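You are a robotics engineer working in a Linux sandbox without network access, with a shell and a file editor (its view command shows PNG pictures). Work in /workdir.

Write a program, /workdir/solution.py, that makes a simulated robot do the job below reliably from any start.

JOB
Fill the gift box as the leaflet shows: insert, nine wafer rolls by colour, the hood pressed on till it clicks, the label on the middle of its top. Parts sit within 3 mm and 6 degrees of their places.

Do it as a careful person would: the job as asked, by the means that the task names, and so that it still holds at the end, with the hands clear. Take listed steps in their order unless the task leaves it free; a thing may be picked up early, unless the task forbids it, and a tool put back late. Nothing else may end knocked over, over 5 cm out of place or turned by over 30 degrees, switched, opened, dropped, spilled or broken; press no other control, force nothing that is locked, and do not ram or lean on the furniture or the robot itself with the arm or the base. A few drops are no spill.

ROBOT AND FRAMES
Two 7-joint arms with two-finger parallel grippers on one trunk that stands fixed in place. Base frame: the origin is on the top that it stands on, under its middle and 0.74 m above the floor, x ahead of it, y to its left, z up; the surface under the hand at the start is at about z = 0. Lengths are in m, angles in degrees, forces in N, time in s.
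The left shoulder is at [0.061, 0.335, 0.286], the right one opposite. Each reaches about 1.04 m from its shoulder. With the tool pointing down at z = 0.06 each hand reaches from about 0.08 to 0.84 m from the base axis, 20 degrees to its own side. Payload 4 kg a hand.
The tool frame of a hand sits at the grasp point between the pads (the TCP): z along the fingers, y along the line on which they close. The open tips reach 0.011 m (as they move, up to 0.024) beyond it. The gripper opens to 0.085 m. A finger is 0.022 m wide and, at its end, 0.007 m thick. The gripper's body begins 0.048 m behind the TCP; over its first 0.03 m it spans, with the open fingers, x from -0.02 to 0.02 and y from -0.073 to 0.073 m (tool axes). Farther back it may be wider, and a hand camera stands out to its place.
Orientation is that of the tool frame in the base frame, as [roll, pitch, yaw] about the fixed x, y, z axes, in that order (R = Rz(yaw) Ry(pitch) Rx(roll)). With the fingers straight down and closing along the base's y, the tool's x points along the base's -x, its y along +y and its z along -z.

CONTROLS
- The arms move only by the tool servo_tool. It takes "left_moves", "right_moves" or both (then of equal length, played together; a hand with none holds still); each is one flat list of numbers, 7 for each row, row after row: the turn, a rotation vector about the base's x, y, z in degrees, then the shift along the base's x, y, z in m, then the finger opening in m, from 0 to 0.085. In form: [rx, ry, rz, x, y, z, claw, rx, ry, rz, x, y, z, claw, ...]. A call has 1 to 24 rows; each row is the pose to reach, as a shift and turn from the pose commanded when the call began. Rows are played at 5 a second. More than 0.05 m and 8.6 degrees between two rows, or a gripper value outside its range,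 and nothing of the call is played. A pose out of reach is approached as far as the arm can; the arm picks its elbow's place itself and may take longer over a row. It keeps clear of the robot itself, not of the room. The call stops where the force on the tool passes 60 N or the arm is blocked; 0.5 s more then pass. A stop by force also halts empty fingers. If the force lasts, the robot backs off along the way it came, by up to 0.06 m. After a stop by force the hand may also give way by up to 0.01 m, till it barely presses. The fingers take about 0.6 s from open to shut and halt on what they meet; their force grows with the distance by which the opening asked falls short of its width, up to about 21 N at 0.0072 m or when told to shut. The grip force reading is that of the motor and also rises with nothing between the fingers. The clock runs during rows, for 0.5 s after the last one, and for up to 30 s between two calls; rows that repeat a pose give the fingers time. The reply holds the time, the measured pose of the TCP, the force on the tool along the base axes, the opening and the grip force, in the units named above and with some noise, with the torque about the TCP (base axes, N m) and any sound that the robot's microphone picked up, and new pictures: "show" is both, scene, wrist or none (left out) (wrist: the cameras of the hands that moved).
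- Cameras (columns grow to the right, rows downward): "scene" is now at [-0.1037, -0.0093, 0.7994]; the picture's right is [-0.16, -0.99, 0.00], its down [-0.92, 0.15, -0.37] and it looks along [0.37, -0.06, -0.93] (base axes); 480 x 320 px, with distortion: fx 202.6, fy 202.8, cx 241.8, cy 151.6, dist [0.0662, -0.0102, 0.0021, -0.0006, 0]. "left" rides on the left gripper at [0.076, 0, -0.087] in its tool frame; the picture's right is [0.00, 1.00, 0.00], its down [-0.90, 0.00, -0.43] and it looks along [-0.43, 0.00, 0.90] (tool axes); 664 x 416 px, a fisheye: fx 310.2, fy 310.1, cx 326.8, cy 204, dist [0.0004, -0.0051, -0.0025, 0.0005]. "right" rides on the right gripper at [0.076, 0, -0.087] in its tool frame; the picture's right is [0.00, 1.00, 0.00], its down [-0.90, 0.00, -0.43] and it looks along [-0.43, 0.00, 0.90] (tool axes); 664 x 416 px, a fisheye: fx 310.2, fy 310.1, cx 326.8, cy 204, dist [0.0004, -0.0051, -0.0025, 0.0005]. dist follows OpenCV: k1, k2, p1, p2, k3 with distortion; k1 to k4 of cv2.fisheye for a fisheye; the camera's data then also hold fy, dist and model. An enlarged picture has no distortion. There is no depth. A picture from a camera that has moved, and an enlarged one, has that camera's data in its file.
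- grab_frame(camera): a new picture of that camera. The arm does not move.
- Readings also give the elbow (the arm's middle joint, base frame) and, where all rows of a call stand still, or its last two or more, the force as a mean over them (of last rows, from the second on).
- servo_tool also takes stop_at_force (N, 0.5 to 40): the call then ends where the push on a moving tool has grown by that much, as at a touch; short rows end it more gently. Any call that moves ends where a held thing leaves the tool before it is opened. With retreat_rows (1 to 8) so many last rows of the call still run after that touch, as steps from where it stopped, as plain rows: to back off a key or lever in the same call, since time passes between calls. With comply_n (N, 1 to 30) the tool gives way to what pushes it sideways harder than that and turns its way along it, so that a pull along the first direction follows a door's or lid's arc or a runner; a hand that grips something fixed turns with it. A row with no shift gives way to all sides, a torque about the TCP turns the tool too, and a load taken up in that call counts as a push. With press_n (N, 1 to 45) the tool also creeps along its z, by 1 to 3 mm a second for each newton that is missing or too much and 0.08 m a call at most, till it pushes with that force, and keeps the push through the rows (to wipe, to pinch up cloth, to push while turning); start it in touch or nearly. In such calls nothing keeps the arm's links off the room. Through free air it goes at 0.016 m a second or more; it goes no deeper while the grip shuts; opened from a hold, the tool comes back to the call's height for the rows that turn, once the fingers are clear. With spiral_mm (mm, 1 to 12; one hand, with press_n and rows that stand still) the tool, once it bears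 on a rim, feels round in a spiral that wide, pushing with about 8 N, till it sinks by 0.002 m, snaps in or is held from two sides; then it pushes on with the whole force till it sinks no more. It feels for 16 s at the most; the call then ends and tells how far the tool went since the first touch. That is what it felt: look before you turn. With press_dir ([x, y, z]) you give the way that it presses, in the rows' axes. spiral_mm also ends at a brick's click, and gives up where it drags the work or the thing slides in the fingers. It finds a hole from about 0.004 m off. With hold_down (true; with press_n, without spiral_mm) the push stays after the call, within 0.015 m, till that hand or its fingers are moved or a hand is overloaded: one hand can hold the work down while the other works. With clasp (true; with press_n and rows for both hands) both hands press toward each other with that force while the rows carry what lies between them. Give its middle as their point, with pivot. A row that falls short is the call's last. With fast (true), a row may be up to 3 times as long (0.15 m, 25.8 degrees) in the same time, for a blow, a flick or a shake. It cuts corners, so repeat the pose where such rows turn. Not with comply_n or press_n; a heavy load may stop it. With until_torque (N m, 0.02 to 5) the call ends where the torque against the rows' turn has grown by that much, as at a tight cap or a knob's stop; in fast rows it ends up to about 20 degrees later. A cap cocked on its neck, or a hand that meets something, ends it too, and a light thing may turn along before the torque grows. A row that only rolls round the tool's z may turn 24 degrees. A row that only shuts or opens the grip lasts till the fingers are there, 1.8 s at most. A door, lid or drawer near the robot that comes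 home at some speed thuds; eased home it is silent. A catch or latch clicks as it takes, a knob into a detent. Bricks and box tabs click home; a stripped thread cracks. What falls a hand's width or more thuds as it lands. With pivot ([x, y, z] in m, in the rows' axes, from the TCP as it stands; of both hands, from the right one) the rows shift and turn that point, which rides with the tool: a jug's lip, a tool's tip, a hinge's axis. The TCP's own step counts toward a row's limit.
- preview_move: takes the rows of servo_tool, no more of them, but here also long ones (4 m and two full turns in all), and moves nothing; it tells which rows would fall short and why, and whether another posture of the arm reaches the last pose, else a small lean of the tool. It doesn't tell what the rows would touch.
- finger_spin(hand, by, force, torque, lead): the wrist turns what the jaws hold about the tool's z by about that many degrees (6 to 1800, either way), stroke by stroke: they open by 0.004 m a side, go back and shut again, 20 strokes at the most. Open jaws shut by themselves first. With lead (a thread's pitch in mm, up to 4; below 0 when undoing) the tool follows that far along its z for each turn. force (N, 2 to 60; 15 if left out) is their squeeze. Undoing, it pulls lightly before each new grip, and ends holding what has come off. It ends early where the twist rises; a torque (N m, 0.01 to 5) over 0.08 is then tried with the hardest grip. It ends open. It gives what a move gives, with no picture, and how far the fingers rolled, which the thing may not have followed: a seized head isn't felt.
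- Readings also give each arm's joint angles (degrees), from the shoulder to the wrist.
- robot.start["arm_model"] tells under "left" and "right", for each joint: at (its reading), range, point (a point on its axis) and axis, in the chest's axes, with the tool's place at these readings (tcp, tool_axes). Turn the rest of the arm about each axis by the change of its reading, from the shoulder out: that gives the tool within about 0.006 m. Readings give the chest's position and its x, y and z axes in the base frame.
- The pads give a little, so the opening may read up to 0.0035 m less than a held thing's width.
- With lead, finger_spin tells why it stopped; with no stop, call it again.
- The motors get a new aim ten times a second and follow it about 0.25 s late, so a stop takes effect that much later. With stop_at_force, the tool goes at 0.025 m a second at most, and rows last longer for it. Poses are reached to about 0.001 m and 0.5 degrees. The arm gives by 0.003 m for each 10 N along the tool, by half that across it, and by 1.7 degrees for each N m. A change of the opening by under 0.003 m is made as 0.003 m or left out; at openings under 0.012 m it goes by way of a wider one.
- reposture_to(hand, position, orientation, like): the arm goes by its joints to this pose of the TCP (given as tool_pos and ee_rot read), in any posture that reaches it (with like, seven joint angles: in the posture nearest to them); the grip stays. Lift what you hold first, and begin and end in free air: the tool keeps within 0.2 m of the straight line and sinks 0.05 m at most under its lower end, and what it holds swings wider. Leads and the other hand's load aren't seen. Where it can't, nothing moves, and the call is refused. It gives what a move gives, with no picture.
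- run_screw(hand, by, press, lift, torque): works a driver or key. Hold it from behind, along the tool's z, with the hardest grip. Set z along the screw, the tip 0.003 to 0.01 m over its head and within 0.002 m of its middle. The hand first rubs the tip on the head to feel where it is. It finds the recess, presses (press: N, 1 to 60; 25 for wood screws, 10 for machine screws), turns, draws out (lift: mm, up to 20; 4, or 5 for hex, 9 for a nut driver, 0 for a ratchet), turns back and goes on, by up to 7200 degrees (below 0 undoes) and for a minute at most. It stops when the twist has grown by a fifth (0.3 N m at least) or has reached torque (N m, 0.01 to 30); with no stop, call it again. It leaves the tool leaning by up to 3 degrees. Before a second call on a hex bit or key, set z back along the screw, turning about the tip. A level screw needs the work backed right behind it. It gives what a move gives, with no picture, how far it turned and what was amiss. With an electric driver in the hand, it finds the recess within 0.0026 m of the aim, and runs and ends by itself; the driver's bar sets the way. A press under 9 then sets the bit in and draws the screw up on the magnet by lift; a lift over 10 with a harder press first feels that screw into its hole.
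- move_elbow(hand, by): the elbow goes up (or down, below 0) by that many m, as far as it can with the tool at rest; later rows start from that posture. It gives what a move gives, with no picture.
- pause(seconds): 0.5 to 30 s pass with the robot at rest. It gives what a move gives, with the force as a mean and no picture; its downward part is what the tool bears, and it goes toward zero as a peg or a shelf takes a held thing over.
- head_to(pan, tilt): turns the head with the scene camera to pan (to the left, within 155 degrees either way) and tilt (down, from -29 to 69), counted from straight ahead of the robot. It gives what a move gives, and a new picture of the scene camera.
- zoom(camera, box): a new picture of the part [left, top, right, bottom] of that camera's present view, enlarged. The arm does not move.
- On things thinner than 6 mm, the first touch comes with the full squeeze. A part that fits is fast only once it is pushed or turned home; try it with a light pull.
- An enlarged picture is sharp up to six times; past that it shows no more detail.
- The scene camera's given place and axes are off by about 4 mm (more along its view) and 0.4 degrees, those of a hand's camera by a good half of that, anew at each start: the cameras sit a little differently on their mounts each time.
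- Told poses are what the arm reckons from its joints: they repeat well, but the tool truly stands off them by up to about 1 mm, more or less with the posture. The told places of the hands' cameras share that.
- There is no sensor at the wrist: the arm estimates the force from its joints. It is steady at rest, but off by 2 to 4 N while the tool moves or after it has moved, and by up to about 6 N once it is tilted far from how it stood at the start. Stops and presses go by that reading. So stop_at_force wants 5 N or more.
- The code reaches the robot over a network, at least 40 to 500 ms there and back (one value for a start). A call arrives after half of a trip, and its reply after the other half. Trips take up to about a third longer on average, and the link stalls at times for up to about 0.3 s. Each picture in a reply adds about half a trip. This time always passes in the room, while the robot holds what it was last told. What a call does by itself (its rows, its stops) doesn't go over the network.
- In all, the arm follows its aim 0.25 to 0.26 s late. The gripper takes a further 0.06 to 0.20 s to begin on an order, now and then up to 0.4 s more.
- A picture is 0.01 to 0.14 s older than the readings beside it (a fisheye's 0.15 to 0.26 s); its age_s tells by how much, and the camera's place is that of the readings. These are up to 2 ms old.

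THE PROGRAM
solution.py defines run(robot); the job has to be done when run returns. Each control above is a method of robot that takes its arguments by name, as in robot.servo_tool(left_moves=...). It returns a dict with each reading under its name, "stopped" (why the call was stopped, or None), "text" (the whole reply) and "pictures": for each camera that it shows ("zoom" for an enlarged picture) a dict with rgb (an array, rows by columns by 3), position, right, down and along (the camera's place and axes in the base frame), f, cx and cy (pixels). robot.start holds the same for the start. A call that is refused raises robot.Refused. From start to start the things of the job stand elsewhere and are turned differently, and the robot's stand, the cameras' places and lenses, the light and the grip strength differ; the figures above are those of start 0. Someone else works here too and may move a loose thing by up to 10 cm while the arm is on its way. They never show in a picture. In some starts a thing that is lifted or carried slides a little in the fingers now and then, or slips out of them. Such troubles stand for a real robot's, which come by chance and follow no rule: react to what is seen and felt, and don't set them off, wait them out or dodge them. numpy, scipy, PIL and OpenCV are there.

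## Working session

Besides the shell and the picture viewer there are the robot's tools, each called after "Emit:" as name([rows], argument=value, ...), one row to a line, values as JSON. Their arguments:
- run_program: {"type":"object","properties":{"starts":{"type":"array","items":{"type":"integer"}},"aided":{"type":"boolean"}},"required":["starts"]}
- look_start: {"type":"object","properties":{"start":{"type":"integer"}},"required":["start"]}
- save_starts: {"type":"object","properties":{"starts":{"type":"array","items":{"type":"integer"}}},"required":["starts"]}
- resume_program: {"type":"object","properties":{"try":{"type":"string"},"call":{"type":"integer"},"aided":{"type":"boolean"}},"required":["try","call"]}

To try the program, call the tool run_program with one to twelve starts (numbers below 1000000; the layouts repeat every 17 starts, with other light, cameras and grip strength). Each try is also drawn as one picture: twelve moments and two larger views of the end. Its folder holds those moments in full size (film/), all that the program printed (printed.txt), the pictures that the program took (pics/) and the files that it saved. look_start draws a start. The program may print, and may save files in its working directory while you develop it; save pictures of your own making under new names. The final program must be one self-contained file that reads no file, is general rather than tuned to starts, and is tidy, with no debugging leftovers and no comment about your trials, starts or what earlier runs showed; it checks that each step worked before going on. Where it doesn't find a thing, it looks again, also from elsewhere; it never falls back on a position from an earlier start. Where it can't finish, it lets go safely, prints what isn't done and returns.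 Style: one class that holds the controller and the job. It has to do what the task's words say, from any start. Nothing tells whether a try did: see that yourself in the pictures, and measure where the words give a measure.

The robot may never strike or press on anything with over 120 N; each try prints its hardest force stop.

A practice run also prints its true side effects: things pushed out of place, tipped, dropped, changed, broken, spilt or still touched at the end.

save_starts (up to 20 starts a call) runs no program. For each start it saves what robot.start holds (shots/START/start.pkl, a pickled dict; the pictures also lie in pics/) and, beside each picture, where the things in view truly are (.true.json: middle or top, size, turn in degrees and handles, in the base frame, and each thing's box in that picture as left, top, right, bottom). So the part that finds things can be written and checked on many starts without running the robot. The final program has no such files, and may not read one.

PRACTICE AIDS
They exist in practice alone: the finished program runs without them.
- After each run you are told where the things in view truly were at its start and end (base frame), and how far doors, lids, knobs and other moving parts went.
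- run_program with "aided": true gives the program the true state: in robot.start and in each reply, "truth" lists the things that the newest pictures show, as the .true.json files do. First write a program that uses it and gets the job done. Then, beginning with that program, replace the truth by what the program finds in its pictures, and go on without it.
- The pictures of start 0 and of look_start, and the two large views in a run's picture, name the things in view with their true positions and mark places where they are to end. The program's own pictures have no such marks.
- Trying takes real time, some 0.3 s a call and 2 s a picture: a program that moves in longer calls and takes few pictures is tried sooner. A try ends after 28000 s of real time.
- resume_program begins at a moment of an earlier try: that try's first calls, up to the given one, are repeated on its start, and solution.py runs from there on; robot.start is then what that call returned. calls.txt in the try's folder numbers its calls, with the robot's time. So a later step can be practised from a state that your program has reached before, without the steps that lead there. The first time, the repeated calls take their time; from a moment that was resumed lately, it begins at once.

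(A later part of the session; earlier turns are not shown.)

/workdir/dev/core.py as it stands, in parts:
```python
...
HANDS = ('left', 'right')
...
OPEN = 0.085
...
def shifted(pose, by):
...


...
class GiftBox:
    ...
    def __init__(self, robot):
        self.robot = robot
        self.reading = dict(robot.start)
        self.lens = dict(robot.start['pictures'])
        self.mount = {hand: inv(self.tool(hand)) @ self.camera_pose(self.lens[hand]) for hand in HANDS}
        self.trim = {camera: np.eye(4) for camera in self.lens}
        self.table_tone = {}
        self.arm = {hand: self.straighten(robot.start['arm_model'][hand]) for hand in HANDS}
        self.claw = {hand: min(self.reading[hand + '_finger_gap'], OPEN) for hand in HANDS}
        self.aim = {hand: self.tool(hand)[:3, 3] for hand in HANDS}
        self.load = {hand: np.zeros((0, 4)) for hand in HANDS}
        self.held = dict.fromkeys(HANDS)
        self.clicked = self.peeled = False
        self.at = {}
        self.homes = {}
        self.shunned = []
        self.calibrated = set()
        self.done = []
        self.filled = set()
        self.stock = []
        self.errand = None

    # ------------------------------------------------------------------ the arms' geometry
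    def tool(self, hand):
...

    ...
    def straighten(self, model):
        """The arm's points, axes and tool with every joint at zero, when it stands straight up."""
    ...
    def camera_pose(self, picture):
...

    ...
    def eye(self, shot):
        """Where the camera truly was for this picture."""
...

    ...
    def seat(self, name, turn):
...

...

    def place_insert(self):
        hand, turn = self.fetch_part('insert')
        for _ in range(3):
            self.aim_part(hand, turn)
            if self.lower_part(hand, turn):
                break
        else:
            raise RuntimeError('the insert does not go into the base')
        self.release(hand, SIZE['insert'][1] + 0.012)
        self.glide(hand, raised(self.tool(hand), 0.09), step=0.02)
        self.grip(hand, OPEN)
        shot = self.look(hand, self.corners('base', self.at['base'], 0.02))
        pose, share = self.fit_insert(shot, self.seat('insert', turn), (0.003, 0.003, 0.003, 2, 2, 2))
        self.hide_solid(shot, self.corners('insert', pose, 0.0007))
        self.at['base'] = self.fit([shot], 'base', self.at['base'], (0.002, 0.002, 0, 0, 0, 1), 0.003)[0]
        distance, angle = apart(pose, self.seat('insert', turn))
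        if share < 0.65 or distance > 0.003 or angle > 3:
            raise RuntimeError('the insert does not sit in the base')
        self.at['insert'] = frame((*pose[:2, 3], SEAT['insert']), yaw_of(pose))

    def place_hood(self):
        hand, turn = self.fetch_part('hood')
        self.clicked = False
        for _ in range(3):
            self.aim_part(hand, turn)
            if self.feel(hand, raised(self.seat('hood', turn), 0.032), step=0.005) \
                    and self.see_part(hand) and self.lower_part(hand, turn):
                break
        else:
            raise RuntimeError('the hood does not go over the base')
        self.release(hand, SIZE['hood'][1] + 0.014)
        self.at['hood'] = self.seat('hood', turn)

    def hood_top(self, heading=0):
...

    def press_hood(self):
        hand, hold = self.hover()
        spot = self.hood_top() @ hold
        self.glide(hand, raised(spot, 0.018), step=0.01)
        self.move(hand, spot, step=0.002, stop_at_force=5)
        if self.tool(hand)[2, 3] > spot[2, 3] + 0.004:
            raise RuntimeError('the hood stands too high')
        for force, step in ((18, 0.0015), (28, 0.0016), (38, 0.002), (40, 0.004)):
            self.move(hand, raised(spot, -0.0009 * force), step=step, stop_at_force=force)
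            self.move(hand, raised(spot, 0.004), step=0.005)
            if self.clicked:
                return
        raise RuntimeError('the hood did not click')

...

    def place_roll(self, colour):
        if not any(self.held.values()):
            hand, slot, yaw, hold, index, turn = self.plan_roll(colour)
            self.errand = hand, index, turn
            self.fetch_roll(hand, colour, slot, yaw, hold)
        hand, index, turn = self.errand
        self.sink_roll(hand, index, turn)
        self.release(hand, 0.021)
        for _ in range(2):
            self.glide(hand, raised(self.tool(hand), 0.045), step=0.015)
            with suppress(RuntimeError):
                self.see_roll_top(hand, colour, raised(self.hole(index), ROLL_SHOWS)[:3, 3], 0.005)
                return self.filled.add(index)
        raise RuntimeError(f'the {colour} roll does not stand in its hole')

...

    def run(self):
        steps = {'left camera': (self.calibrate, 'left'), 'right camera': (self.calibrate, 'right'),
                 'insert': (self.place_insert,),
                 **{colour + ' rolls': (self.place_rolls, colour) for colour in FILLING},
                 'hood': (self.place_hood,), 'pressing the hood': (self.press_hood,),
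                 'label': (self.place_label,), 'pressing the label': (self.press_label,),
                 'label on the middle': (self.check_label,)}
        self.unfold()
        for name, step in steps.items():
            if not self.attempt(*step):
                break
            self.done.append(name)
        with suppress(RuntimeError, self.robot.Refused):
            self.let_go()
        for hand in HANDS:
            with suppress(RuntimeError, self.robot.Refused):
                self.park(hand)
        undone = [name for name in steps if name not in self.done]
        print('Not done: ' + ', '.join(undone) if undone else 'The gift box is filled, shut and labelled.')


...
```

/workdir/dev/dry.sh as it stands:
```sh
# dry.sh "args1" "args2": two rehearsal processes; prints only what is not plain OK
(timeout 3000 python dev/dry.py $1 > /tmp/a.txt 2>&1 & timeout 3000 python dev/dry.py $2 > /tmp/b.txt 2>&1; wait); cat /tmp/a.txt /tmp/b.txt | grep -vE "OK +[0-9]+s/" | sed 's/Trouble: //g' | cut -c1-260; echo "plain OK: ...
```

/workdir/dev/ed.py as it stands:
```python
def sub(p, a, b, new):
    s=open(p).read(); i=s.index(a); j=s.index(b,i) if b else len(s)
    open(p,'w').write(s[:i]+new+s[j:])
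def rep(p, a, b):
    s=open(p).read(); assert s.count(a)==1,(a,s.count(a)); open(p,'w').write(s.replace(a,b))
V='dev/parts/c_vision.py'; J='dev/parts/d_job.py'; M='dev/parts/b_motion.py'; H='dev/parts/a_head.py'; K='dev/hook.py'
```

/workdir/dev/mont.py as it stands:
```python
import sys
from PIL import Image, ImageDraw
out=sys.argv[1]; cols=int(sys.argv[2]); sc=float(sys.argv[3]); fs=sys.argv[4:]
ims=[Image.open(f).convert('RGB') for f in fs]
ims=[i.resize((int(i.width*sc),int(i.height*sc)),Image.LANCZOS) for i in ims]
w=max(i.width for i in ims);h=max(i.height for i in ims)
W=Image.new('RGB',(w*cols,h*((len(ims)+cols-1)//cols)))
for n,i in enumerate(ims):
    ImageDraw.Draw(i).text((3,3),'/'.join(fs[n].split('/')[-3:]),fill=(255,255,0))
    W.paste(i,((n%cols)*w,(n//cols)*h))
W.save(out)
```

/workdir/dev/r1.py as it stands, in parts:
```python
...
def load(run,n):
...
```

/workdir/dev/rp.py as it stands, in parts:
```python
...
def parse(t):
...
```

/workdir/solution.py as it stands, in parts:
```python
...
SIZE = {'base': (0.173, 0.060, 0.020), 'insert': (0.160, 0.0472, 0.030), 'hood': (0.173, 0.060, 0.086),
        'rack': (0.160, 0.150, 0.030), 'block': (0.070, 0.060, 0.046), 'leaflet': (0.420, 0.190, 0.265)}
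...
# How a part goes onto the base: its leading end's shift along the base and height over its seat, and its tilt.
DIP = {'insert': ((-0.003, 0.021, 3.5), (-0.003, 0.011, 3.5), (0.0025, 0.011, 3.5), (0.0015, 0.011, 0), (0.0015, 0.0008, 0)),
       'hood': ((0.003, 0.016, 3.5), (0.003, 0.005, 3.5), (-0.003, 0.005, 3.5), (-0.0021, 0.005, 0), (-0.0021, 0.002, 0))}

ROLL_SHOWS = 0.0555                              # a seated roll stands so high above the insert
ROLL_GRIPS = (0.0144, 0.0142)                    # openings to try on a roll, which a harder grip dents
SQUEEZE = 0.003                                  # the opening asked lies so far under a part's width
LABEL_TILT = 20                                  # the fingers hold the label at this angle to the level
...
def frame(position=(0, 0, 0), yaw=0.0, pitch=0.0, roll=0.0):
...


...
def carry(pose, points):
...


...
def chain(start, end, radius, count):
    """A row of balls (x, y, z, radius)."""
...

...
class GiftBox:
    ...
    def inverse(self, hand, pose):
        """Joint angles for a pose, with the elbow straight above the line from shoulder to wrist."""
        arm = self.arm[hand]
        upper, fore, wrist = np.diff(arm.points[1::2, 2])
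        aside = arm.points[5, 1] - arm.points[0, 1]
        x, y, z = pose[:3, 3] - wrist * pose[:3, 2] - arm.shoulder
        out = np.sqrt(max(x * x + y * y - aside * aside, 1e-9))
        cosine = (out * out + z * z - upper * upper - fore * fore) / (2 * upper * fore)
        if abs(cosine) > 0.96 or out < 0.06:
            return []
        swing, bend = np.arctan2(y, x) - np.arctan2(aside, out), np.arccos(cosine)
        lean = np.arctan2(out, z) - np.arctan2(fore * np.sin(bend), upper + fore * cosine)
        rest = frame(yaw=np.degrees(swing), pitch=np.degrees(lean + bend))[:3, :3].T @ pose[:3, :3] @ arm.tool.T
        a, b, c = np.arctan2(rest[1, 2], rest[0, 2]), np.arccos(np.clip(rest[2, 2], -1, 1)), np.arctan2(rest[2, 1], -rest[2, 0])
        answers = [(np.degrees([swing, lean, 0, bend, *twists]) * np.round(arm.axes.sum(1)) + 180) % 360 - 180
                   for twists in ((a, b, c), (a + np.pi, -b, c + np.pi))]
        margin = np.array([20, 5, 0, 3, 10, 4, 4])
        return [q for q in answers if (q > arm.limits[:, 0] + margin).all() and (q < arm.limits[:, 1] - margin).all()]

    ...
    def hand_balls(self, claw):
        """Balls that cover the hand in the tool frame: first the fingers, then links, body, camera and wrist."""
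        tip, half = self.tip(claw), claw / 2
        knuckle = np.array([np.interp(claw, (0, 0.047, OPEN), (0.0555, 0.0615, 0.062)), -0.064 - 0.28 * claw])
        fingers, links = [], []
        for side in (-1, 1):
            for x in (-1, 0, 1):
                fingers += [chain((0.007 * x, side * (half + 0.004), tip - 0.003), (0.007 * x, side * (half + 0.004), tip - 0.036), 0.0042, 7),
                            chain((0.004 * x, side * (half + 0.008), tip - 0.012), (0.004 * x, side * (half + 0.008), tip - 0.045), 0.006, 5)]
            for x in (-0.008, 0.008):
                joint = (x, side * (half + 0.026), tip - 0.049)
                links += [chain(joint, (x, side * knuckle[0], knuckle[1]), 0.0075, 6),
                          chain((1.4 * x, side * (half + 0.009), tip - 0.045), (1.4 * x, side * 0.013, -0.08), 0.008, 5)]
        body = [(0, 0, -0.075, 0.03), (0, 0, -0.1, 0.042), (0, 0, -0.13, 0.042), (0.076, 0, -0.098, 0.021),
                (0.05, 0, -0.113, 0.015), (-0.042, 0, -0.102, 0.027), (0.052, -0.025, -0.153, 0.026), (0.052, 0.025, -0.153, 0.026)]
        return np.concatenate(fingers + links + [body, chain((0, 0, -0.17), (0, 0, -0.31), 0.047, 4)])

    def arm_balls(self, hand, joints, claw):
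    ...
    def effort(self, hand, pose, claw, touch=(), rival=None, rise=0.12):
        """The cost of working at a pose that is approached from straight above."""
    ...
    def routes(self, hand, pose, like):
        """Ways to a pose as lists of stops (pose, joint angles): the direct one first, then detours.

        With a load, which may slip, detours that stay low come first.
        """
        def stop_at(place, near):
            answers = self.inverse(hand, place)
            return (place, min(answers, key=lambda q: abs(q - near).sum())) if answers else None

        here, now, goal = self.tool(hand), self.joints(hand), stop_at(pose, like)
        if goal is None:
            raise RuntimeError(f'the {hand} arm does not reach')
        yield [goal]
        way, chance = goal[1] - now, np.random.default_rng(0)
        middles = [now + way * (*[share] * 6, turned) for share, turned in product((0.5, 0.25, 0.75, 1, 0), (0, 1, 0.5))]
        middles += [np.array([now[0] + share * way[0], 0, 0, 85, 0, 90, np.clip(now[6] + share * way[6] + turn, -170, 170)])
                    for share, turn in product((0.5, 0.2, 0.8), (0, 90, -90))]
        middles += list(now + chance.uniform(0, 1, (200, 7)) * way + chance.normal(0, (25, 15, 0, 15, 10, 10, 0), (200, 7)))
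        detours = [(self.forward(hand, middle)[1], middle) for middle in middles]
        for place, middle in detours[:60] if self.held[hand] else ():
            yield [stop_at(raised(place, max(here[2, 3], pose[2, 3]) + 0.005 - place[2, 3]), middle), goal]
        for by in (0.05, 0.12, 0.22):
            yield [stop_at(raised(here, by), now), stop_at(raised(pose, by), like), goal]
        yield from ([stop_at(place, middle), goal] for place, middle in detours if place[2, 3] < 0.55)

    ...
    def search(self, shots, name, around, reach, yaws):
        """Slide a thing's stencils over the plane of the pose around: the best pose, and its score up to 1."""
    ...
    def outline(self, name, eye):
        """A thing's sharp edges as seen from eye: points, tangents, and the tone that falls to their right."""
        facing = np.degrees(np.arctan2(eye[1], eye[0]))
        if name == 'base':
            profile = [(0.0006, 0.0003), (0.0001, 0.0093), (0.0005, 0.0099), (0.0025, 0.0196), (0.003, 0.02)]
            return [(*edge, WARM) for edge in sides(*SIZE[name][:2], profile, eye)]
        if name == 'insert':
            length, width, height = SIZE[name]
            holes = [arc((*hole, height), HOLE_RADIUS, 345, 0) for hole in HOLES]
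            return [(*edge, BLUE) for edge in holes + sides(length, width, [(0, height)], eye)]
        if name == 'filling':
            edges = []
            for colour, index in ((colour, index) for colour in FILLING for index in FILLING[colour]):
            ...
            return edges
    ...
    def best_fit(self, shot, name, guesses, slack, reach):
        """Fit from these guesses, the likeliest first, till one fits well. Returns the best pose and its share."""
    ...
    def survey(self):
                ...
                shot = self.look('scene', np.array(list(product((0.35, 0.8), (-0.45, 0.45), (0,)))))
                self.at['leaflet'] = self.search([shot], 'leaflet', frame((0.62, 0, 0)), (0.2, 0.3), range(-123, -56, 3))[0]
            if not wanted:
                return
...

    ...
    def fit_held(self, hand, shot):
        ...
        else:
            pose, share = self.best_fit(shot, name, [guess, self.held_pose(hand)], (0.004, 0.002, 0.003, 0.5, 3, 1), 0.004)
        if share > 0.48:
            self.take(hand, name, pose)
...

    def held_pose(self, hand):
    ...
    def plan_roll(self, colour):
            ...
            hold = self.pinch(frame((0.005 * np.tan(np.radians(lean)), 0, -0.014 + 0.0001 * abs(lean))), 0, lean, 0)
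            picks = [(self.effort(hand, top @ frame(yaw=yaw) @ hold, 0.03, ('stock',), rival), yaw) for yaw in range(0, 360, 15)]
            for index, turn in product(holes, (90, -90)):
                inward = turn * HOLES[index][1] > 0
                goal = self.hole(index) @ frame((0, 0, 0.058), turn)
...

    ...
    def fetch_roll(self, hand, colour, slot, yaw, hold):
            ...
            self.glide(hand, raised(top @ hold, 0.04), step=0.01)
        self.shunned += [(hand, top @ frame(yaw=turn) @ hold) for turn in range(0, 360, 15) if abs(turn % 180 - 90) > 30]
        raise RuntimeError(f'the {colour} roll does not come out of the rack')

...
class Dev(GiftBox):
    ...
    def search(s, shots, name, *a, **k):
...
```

View /tmp/m.png

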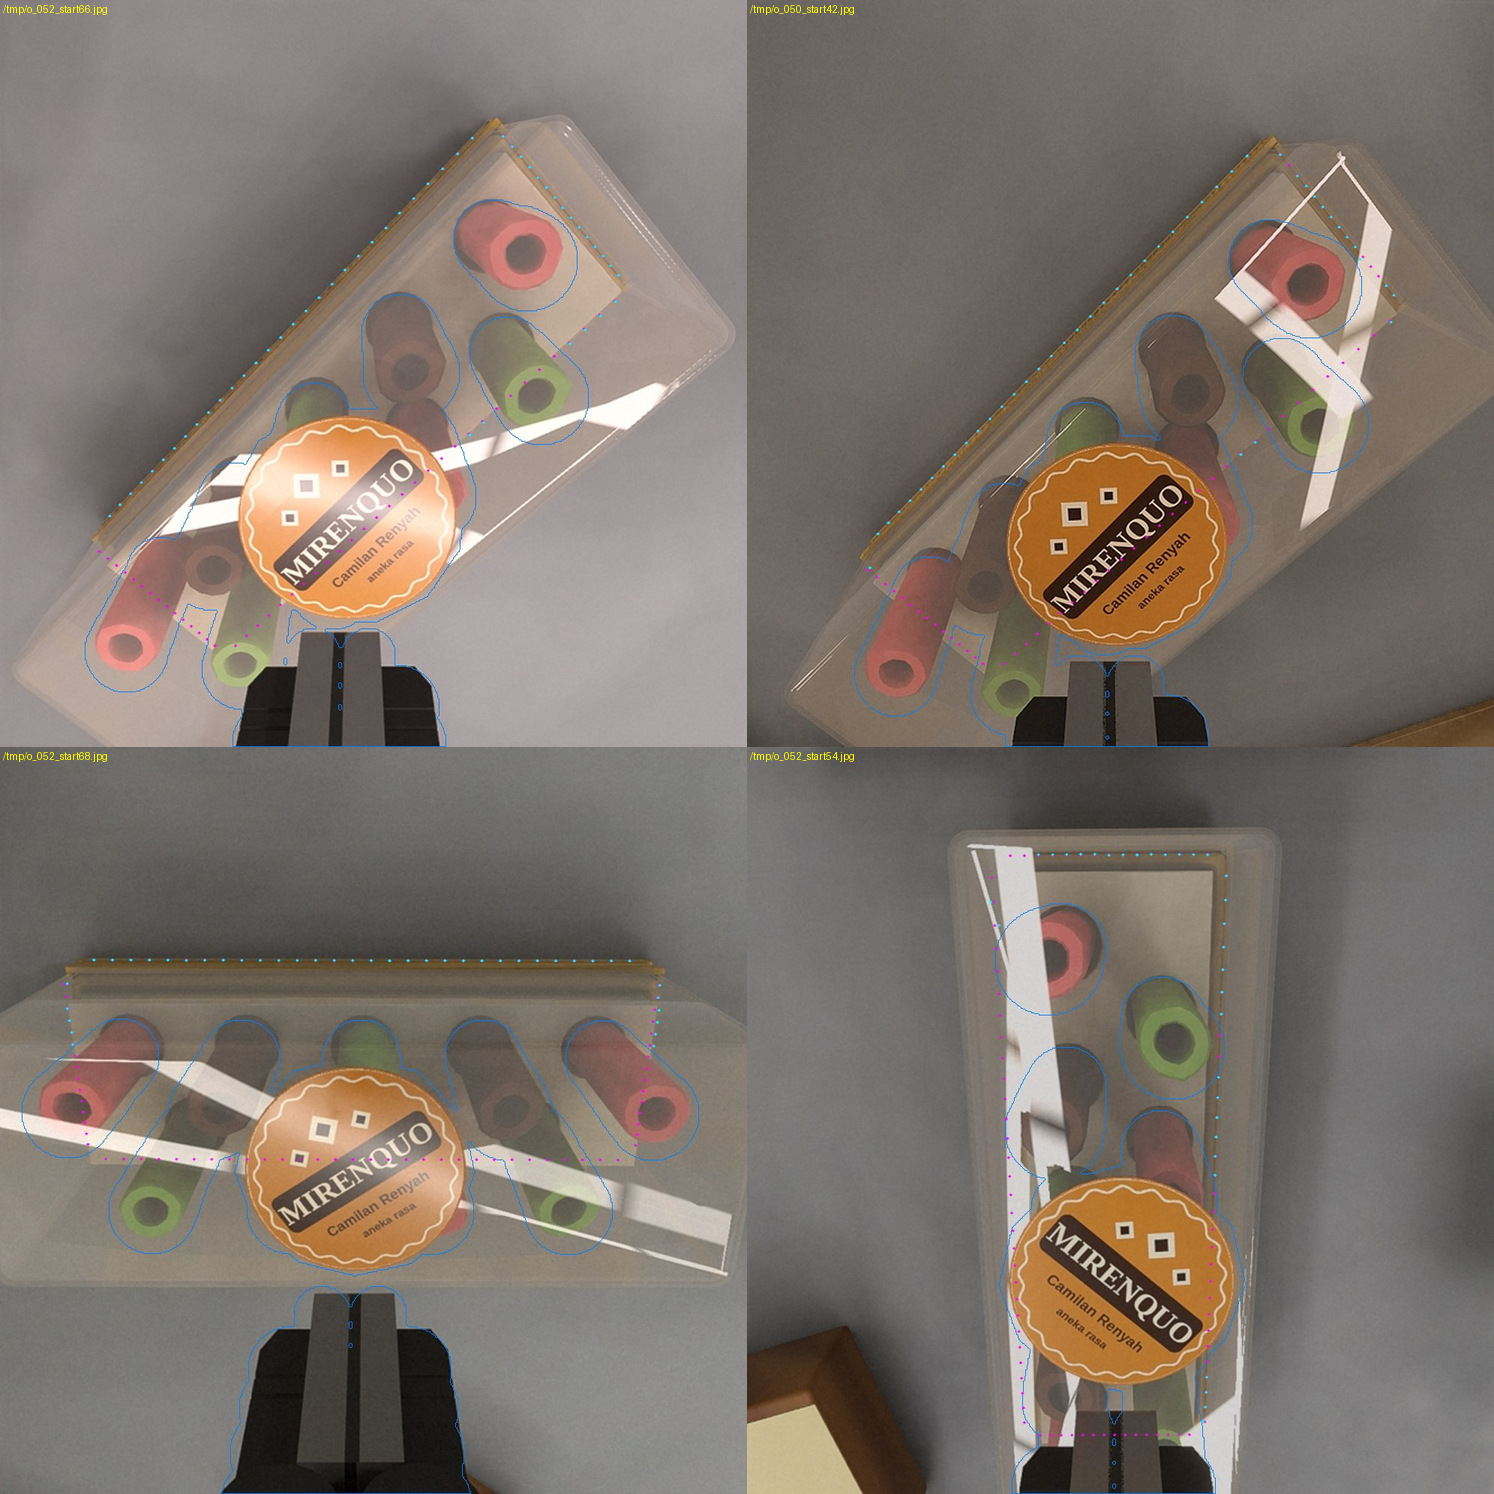

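```bash
cd /workdir && cat > dev/b6.py <<'EOF'
import os, sys; ARG=sys.argv[1:]; sys.argv=sys.argv[:1]
exec(open('dev/rp.py').read())
res=[]
for run in sorted(sum((glob.glob(a) for a in ARG),[])):
    if not os.path.exists(run+'/end.pkl'): continue
    T={t['name']:t for t in pickle.load(open(run+'/end.pkl','rb'))}
    S=sorted(glob.glob(run+'/s*_press_label.pkl'))
    if not S or 'holed insert' not in T: continue
    at=pickle.load(open(S[-1],'rb'))['at']; R_=at['insert'][:2,:2].T
    bel=R_@(at['hood']-at['insert'])[:2,3]*1000
    tr=R_@(np.array(T['clear hood']['centre'][:2])-T['holed insert']['centre'][:2])*1000
    res.append([*bel,*tr]); print(run[5:],bel.round(1),tr.round(1),end=' ; ')
res=np.array(res); print()
for k in (0,.3,.5,.7,1): e=k*res[:,:2]-res[:,2:]; print(k,np.sqrt((e**2).mean(0)),abs(e).max(0))
EOF
python dev/b6.py 'runs/04[28]_*' 'runs/05[012]_*'
```

```text
042_start29 [-0.5  0.2] [0.2 1. ] ; 042_start30 [-0.1 -0.3] [-0.1 -1.4] ; 042_start31 [0.6 0.2] [0. 0.] ; 042_start32 [ 0.1 -0.8] [-0.4 -1.4] ; 042_start33 [0.7 0.6] [0.1 1. ] ; 042_start34 [ 0.4 -0.5] [0. 0.] ; 042_start35 [ 0.3 -0.3] [0.7 0.8] ; 042_start37 [0.6 0.5] [1. 0.] ; 042_start38 [ 0.1 -0.4] [0. 0.] ; 042_start39 [0.7 0. ] [0. 0.] ; 042_start40 [ 0.4 -0. ] [ 1.  -0.3] ; 048_start1008 [-0.1 -0.4] [0. 0.] ; 048_start1015 [-0.5 -0.7] [-0.2 -1. ] ; 048_start1026 [0.1 0.1] [0. 0.] ; 048_start1031 [0.1 0.5] [-0.8  0.5] ; 048_start1032 [ 0.  -0.1] [0. 0.] ; 048_start1044 [ 0.5 -0.7] [-0.9 -0.4] ; 048_start1063 [-0.   0.4] [-0.5  0.9] ; 048_start1075 [0.9 0.3] [0.9 0.4] ; 048_start1082 [-0.3 -0. ] [0. 0.] ; 048_start1094 [-0.1 -0.2] [0. 0.] ; 048_start1097 [-0.6 -0.8] [-0.9 -0.5] ; 048_start36 [ 0.6 -0.3] [0. 0.] ; 050_start1008 [-0.1  0.7] [1.1 0.9] ; 050_start1032 [-0.7  0.2] [0. 0.] ; 050_start1044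 [ 0.3 -0.1] [-0.4  0.9] ; 050_start1094 [ 0.1 -0.4] [-1.   0.3] ; 050_start1097 [ 0.1 -0.4] [-0.5  0.9] ; 050_start37 [0.8 0.3] [0.1 1. ] ; 050_start41 [-0.1 -0. ] [-0.4  0.9] ; 050_start42 [ 0.5 -0.3] [0. 0.] ; 050_start44 [1.1 0.2] [0. 0.] ; 050_start45 [0.2 0.2] [1.4 0.3] ; 050_start46 [-0.7  0.3] [0.2 1. ] ; 050_start47 [-0.8  0.3] [-0.7  0.7] ; 051_start37 [0.5 0.6] [-0.  1.] ; 051_start48 [0.4 0.6] [-1.  -0.2] ; 051_start49 [ 0.  -0.6] [ 1.4 -0.4] ; 051_start50 [0.6 0.1] [-0.9  1.1] ; 051_start51 [1.  0.3] [-0.5  1.3] ; 051_start52 [0.2 0.8] [0.6 0.8] ; 051_start53 [-0.1 -0.2] [0. 0.] ; 051_start55 [ 0.1 -0.2] [0. 0.] ; 051_start56 [ 0.1 -0.1] [1.1 0.9] ; 051_start57 [-0.1  0.3] [1.2 0.7] ; 051_start58 [ 0.7 -0.6] [ 0.4 -0.9] ; 052_start54 [0.7 0.5] [-1.  1.] ; 052_start59 [ 0.4 -0.2] [0. 0.] ; 052_start61 [0.6 0.7] [1. 0.] ; 052_start62 [-0.4  0. ] [0. 0.] ; 052_start63 [-1.8  0.4] [-1.   0.2] ; 052_start64 [-0.7  0.2] [0. 0.] ; 052_start65 [ 0.7 -0.4] [1.  0.1] ; 052_start66 [0.1 0.3] [0. 0.] ; 052_start67 [-0.  -0.3] [1.1 0.9] ; 052_start68 [ 1.  -0.1] [-1.3 -0.5] ; 052_start69 [ 0.1 -0.7] [-0.6 -0.8] ; 052_start70 [-0.1  0.1] [0. 0.] ; 
0 [0.665 0.648] [1.38  1.412]
0.3 [0.666 0.59 ] [1.648 1.328]
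0.5 [0.688 0.562] [1.857 1.272]
0.7 [0.727 0.546] [2.065 1.216]
1 [0.809 0.543] [2.378 1.249]
```

```bash
cd /workdir && ls runs/004_start17 runs/00[1-3]* | head -40; ls start0/pics; python - <<'EOF'
import json,glob
for f in glob.glob('shots/0/pics/*scene*.true.json'):
    d=json.load(open(f))
    for t in (d if isinstance(d,list) else d.get('things',d)):
        if 'wafer' in t['name'] and '1' not in t['name']: continue
        print({k:v for k,v in t.items() if k!='box'})
EOF
```

```text
runs/002_start1:
pics

runs/003_start0:
calls.txt
film
film.png
leaf.pkl
leaf.png
leaf1.pkl
leaf1.png
leaf2.pkl
leaf2.png
leaf3.pkl
leaf3.png
leaf4.pkl
leaf4.png
pics
printed.txt
s_base.pkl
s_base.png
s_block.pkl
s_block.png
s_hood.pkl
s_hood.png
s_insert.pkl
s_insert.png
s_rack.pkl
s_rack.png
solution.py
w_base.pkl
w_base.png
w_block.pkl
w_block.png
w_hood.pkl
w_hood.png
w_insert.pkl
w_insert.png
wz_base.pkl
wz_base.png
000_left.json
000_left.png
000_right.json
000_right.png
000_scene.json
000_scene.png
{'name': 'gift box base', 'centre': [0.246, -0.003, 0.01], 'size': [0.173, 0.06, 0.02], 'yaw': 116.0, 'tilt': 0, 'foot_top_z': [0.0, 0.02]}
{'name': 'holed insert', 'centre': [0.193, 0.294, 0.015], 'size': [0.16, 0.047, 0.03], 'yaw': -115.0, 'tilt': 0, 'foot_top_z': [0.0, 0.03]}
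{'name': 'gift label', 'centre': [0.385, 0.103, 0.046], 'size': [0.048, 0.048, 0.0], 'yaw': -104.0, 'tilt': 0, 'foot_top_z': [0.046, 0.047]}
{'name': 'clear hood', 'centre': [0.309, 0.214, 0.043], 'size': [0.173, 0.06, 0.086], 'yaw': -93.0, 'tilt': 0, 'foot_top_z': [0.0, 0.086]}
{'name': 'leaflet', 'centre': [0.58, -0.001, 0.133], 'size': [0.42, 0.193, 0.265], 'yaw': -88.0, 'tilt': 0, 'foot_top_z': [0.0, 0.265]}
{'name': 'label block', 'centre': [0.41, 0.097, 0.023], 'size': [0.07, 0.06, 0.046], 'yaw': -104.0, 'tilt': 0, 'foot_top_z': [0.0, 0.046]}
{'name': 'roll rack', 'centre': [0.265, -0.22, 0.015], 'size': [0.16, 0.15, 0.03], 'yaw': -90.0, 'tilt': 0, 'foot_top_z': [0.0, 0.03]}
```

```bash
cd /workdir && python dev/mont.py /tmp/m.png 2 1.0 runs/003_start0/leaf.png runs/003_start0/leaf2.png runs/003_start0/leaf3.png runs/003_start0/leaf4.png
```

```text
(no output)
```

View /tmp/m.png

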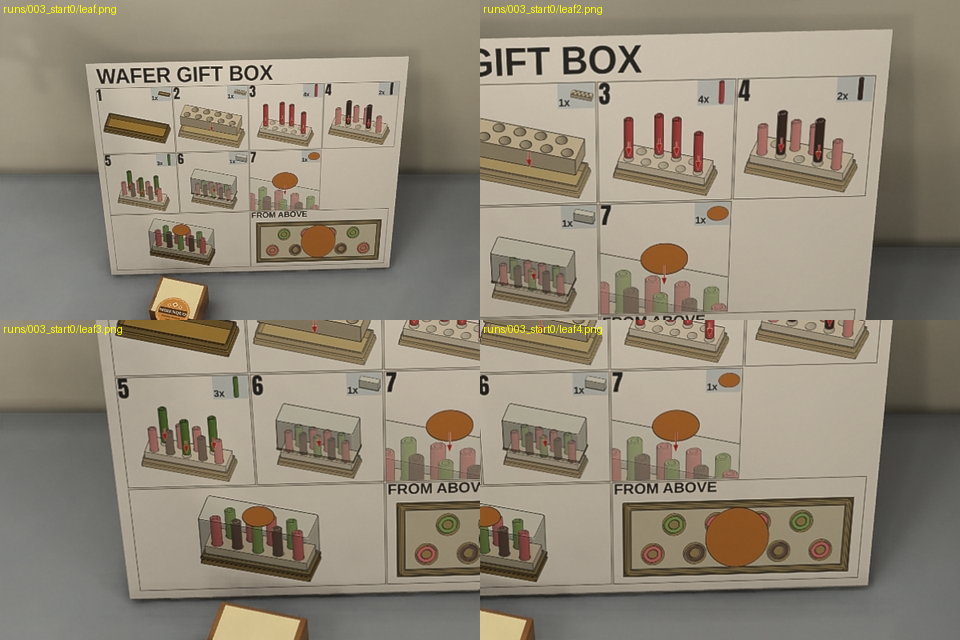

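```bash
cd /workdir && cat > /tmp/e1.py <<'EOF'
exec(open('dev/ed.py').read())
rep(J,"""        self.at['hood'] = self.seat('hood', turn)
""","""        # The hood may nudge the insert within the base, so its middle is taken between theirs.
        hood = self.seat('hood', turn)
        self.at['hood'] = shifted(hood, (self.at['insert'] - hood)[:3, 3] * (0.5, 0.5, 0))
""")
EOF
python /tmp/e1.py; for f in dev/parts/*.py; do awk -v f=$(basename $f) 'length>120{print f":"NR": "length}' $f; done | tr '\n' ' '; python -m pyflakes --version 2>&1 | head -1; cat dev/build.py
```

```text
a_head.py:35: 125 a_head.py:36: 122 b_motion.py:72: 128 b_motion.py:93: 143 b_motion.py:94: 142 b_motion.py:98: 121 b_motion.py:100: 132 b_motion.py:262: 121 b_motion.py:263: 124 b_motion.py:265: 124 d_job.py:6: 127 d_job.py:62: 124 d_job.py:176: 123 d_job.py:420: 129 d_job.py:469: 121 
python3.13: No module named pyflakes
import sys, os
s=''.join(open('dev/parts/%s.py'%n).read() for n in ('a_head','b_motion','c_vision','d_job'))
open('dev/core.py','w').write(s)
if len(sys.argv)>1:
    s+=open('dev/hook.py').read()
    if os.environ.get('SKIP'): s=s.replace('SKIP = False','SKIP = True')
    if sys.argv[1]=='exp': s=s.replace('EXP = None','EXP = %r'%open(sys.argv[2]).read())
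    if len(sys.argv)>3: s=s.replace('RESUME = None','RESUME = %r'%((sys.argv[2],open(sys.argv[3]).read() if sys.argv[3].endswith('.py') else sys.argv[3]),))
open('solution.py','w').write(s); compile(s,'solution.py','exec')
```

```bash
cd /workdir && cat > /tmp/e2.py <<'EOF'
exec(open('dev/ed.py').read())
sub(H,"DIP = {'insert'","ROLL_SHOWS","""DIP = {'insert': ((-0.003, 0.021, 3.5), (-0.003, 0.011, 3.5), (0.0025, 0.011, 3.5),
                  (0.0015, 0.011, 0), (0.0015, 0.0008, 0)),
       'hood': ((0.003, 0.016, 3.5), (0.003, 0.005, 3.5), (-0.003, 0.005, 3.5),
                (-0.0021, 0.005, 0), (-0.0021, 0.002, 0))}

""")
rep(M,"""        a, b, c = np.arctan2(rest[1, 2], rest[0, 2]), np.arccos(np.clip(rest[2, 2], -1, 1)), np.arctan2(rest[2, 1], -rest[2, 0])
""","""        a, c = np.arctan2(rest[1, 2], rest[0, 2]), np.arctan2(rest[2, 1], -rest[2, 0])
        b = np.arccos(np.clip(rest[2, 2], -1, 1))
""")
rep(M,"""                fingers += [chain((0.007 * x, side * (half + 0.004), tip - 0.003), (0.007 * x, side * (half + 0.004), tip - 0.036), 0.0042, 7),
                            chain((0.004 * x, side * (half + 0.008), tip - 0.012), (0.004 * x, side * (half + 0.008), tip - 0.045), 0.006, 5)]
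""","""                pad, back = (0.007 * x, side * (half + 0.004)), (0.004 * x, side * (half + 0.008))
                fingers += [chain((*pad, tip - 0.003), (*pad, tip - 0.036), 0.0042, 7),
                            chain((*back, tip - 0.012), (*back, tip - 0.045), 0.006, 5)]
""")
rep(M,"""                joint = (x, side * (half + 0.026), tip - 0.049)
                links += [chain(joint, (x, side * knuckle[0], knuckle[1]), 0.0075, 6),
                          chain((1.4 * x, side * (half + 0.009), tip - 0.045), (1.4 * x, side * 0.013, -0.08), 0.008, 5)]
""","""                outer, inner = (x, side * (half + 0.026), tip - 0.049), (1.4 * x, side * (half + 0.009), tip - 0.045)
                links += [chain(outer, (x, side * knuckle[0], knuckle[1]), 0.0075, 6),
                          chain(inner, (1.4 * x, side * 0.013, -0.08), 0.008, 5)]
""")
rep(M,"""                (0.05, 0, -0.113, 0.015), (-0.042, 0, -0.102, 0.027), (0.052, -0.025, -0.153, 0.026), (0.052, 0.025, -0.153, 0.026)]
""","""                (0.05, 0, -0.113, 0.015), (-0.042, 0, -0.102, 0.027),
                (0.052, -0.025, -0.153, 0.026), (0.052, 0.025, -0.153, 0.026)]
""")
sub(M,"        way, chance = goal[1] - now","        detours = [(self.forward","""        way, chance = goal[1] - now, np.random.default_rng(0)
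        middles = [now + way * (*[share] * 6, turned)
                   for share, turned in product((0.5, 0.25, 0.75, 1, 0), (0, 1, 0.5))]
        for share, turn in product((0.5, 0.2, 0.8), (0, 90, -90)):
            shoulder, wrist = (now + share * way)[[0, 6]]
            middles.append(np.array([shoulder, 0, 0, 85, 0, 90, np.clip(wrist + turn, -170, 170)]))
        middles += list(now + chance.uniform(0, 1, (200, 7)) * way
                        + chance.normal(0, (25, 15, 0, 15, 10, 10, 0), (200, 7)))
""")
rep(J,"""        length, width, height = SIZE[name]
        return carry(pose, list(product((-length / 2 - margin, length / 2 + margin), (-width / 2 - margin, width / 2 + margin),
                                        (0, 0.02 if name == 'hood' else height))))
""","""        \"\"\"A thing's corners, a margin farther out; of the clear hood, those of its lower part.\"\"\"
        x, y = np.array(SIZE[name][:2]) / 2 + margin
        return carry(pose, list(product((-x, x), (-y, y), (0, 0.02 if name == 'hood' else SIZE[name][2]))))
""")
rep(J,"""                self.at['leaflet'] = self.search([shot], 'leaflet', frame((0.62, 0, 0)), (0.2, 0.3), range(-123, -56, 3))[0]
""","""                far = frame((0.62, 0, 0))
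                self.at['leaflet'] = self.search([shot], 'leaflet', far, (0.2, 0.3), range(-123, -56, 3))[0]
""")
rep(J,"""            pose, share = self.best_fit(shot, name, [guess, self.held_pose(hand)], (0.004, 0.002, 0.003, 0.5, 3, 1), 0.004)
""","""            slack = (0.004, 0.002, 0.003, 0.5, 3, 1)
            pose, share = self.best_fit(shot, name, [guess, self.held_pose(hand)], slack, 0.004)
""")
rep(J,"""            picks = [(self.effort(hand, top @ frame(yaw=yaw) @ hold, 0.03, ('stock',), rival), yaw) for yaw in range(0, 360, 15)]
""","""            picks = [(self.effort(hand, top @ frame(yaw=yaw) @ hold, 0.03, ('stock',), rival), yaw)
                     for yaw in range(0, 360, 15)]
""")
rep(J,"""        self.shunned += [(hand, top @ frame(yaw=turn) @ hold) for turn in range(0, 360, 15) if abs(turn % 180 - 90) > 30]
""","""        alike = [turn for turn in range(0, 360, 15) if abs(turn % 180 - 90) > 30]
        self.shunned += [(hand, top @ frame(yaw=turn) @ hold) for turn in alike]
""")
EOF
python /tmp/e2.py; python dev/build.py; awk 'length>120{print NR": "length}' solution.py; sed -n 30,42p solution.py
python - <<'EOF'
import ast,re
src=open('/workdir/solution.py').read(); t=ast.parse(src)
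names=[n.name for n in ast.walk(t) if isinstance(n,ast.FunctionDef)]+[x.id for n in t.body if isinstance(n,ast.Assign) for tg in n.targets for x in ast.walk(tg) if isinstance(x,ast.Name)]
print('used once:',[n for n in names if len(re.findall(r'\b%s\b'%n,src))<2])
# unused locals
for f in ast.walk(t):
    if isinstance(f,ast.FunctionDef):
        st={x.id for x in ast.walk(f) if isinstance(x,ast.Name) and isinstance(x.ctx,ast.Store)}|{a.arg for a in f.args.args}
        ld={x.id for x in ast.walk(f) if isinstance(x,ast.Name) and isinstance(x.ctx,ast.Load)}
        u=st-ld-{'_','self'}
        if u: print(f.name,u)
print([f.name for f in ast.walk(t) if isinstance(f,ast.FunctionDef) and not ast.get_docstring(f) and f.end_lineno-f.lineno>8])
EOF
```

```text
# The leaflet's steps 3 to 5: the holes, counted along the insert, that each colour goes into.
FILLING = {'pink': (0, 3, 5, 8), 'chocolate': (2, 6), 'green': (1, 4, 7)}

# How a part goes onto the base: its leading end's shift along the base and height over its seat, and its tilt.
DIP = {'insert': ((-0.003, 0.021, 3.5), (-0.003, 0.011, 3.5), (0.0025, 0.011, 3.5),
                  (0.0015, 0.011, 0), (0.0015, 0.0008, 0)),
       'hood': ((0.003, 0.016, 3.5), (0.003, 0.005, 3.5), (-0.003, 0.005, 3.5),
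                (-0.0021, 0.005, 0), (-0.0021, 0.002, 0))}

ROLL_SHOWS = 0.0555                              # a seated roll stands so high above the insert
ROLL_GRIPS = (0.0144, 0.0142)                    # openings to try on a roll, which a harder grip dents
SQUEEZE = 0.003                                  # the opening asked lies so far under a part's width
used once: ['__init__']
['__init__', 'place_insert', 'place_hood', 'press_hood', 'place_roll', 'run']
```

```bash
cd /workdir && cat > /tmp/e3.py <<'EOF'
exec(open('dev/ed.py').read())
def doc(path,head,text): rep(path,head+"\n",head+"\n        \"\"\""+text+"\"\"\"\n")
doc(J,"    def place_insert(self):","Set the insert into the base, and see that it sits there.")
doc(J,"    def place_hood(self):","Lower the hood over the rolls onto the base.")
doc(J,"    def press_hood(self):","Press on the hood's middle, a little harder each time, till it is heard to click.")
doc(J,"    def place_roll(self, colour):","Bring one roll from the rack into a hole for its colour, and see that it stands there.")
doc(J,"    def run(self):","Do the steps in the leaflet's order, clear the hands, and tell what isn't done.")
rep(M,"""        self.robot = robot
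        self.reading = dict(robot.start)
        self.lens = dict(robot.start['pictures'])
        self.mount = {hand: inv(self.tool(hand)) @ self.camera_pose(self.lens[hand]) for hand in HANDS}
        self.trim = {camera: np.eye(4) for camera in self.lens}
        self.table_tone = {}
        self.arm = {hand: self.straighten(robot.start['arm_model'][hand]) for hand in HANDS}
        self.claw = {hand: min(self.reading[hand + '_finger_gap'], OPEN) for hand in HANDS}
        self.aim = {hand: self.tool(hand)[:3, 3] for hand in HANDS}
        self.load = {hand: np.zeros((0, 4)) for hand in HANDS}
        self.held = dict.fromkeys(HANDS)
        self.clicked = self.peeled = False
        self.at = {}
        self.homes = {}
        self.shunned = []
        self.calibrated = set()
        self.done = []
        self.filled = set()
        self.stock = []
        self.errand = None
""","""        self.robot = robot
        self.reading = dict(robot.start)
        self.lens = dict(robot.start['pictures'])
        self.mount = {hand: inv(self.tool(hand)) @ self.camera_pose(self.lens[hand]) for hand in HANDS}
        self.trim = {camera: np.eye(4) for camera in self.lens}      # each camera's error on its mount
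        self.calibrated = set()
        self.table_tone = {}
        self.arm = {hand: self.straighten(robot.start['arm_model'][hand]) for hand in HANDS}
        self.claw = {hand: min(self.reading[hand + '_finger_gap'], OPEN) for hand in HANDS}
        self.aim = {hand: self.tool(hand)[:3, 3] for hand in HANDS}
        self.held = dict.fromkeys(HANDS)
        self.load = {hand: np.zeros((0, 4)) for hand in HANDS}       # balls that cover the held thing
        self.at = {}                             # the poses of the standing things
        self.homes = {}                          # where each thing was first taken
        self.shunned = []                        # the hands' poses that did not work
        self.stock = []                          # the colours in the rack's slots
        self.filled = set()                      # the insert's holes that have their roll
        self.errand = None                       # hand, hole and heading for the roll under way
        self.clicked = self.peeled = False
        self.done = []
""")
EOF
python /tmp/e3.py; python dev/build.py; awk 'length>120{print NR": "length}' solution.py; wc -l solution.py; bash dev/dry.sh "0 1 2 3 4 5 6 7" "8 9 10 11 12 13 14 15 16" 2>&1 | cut -c1-150 | tail -20; cmp solution.py dev/core.py
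```

```text
1662 solution.py
plain OK: 17 of 17
```

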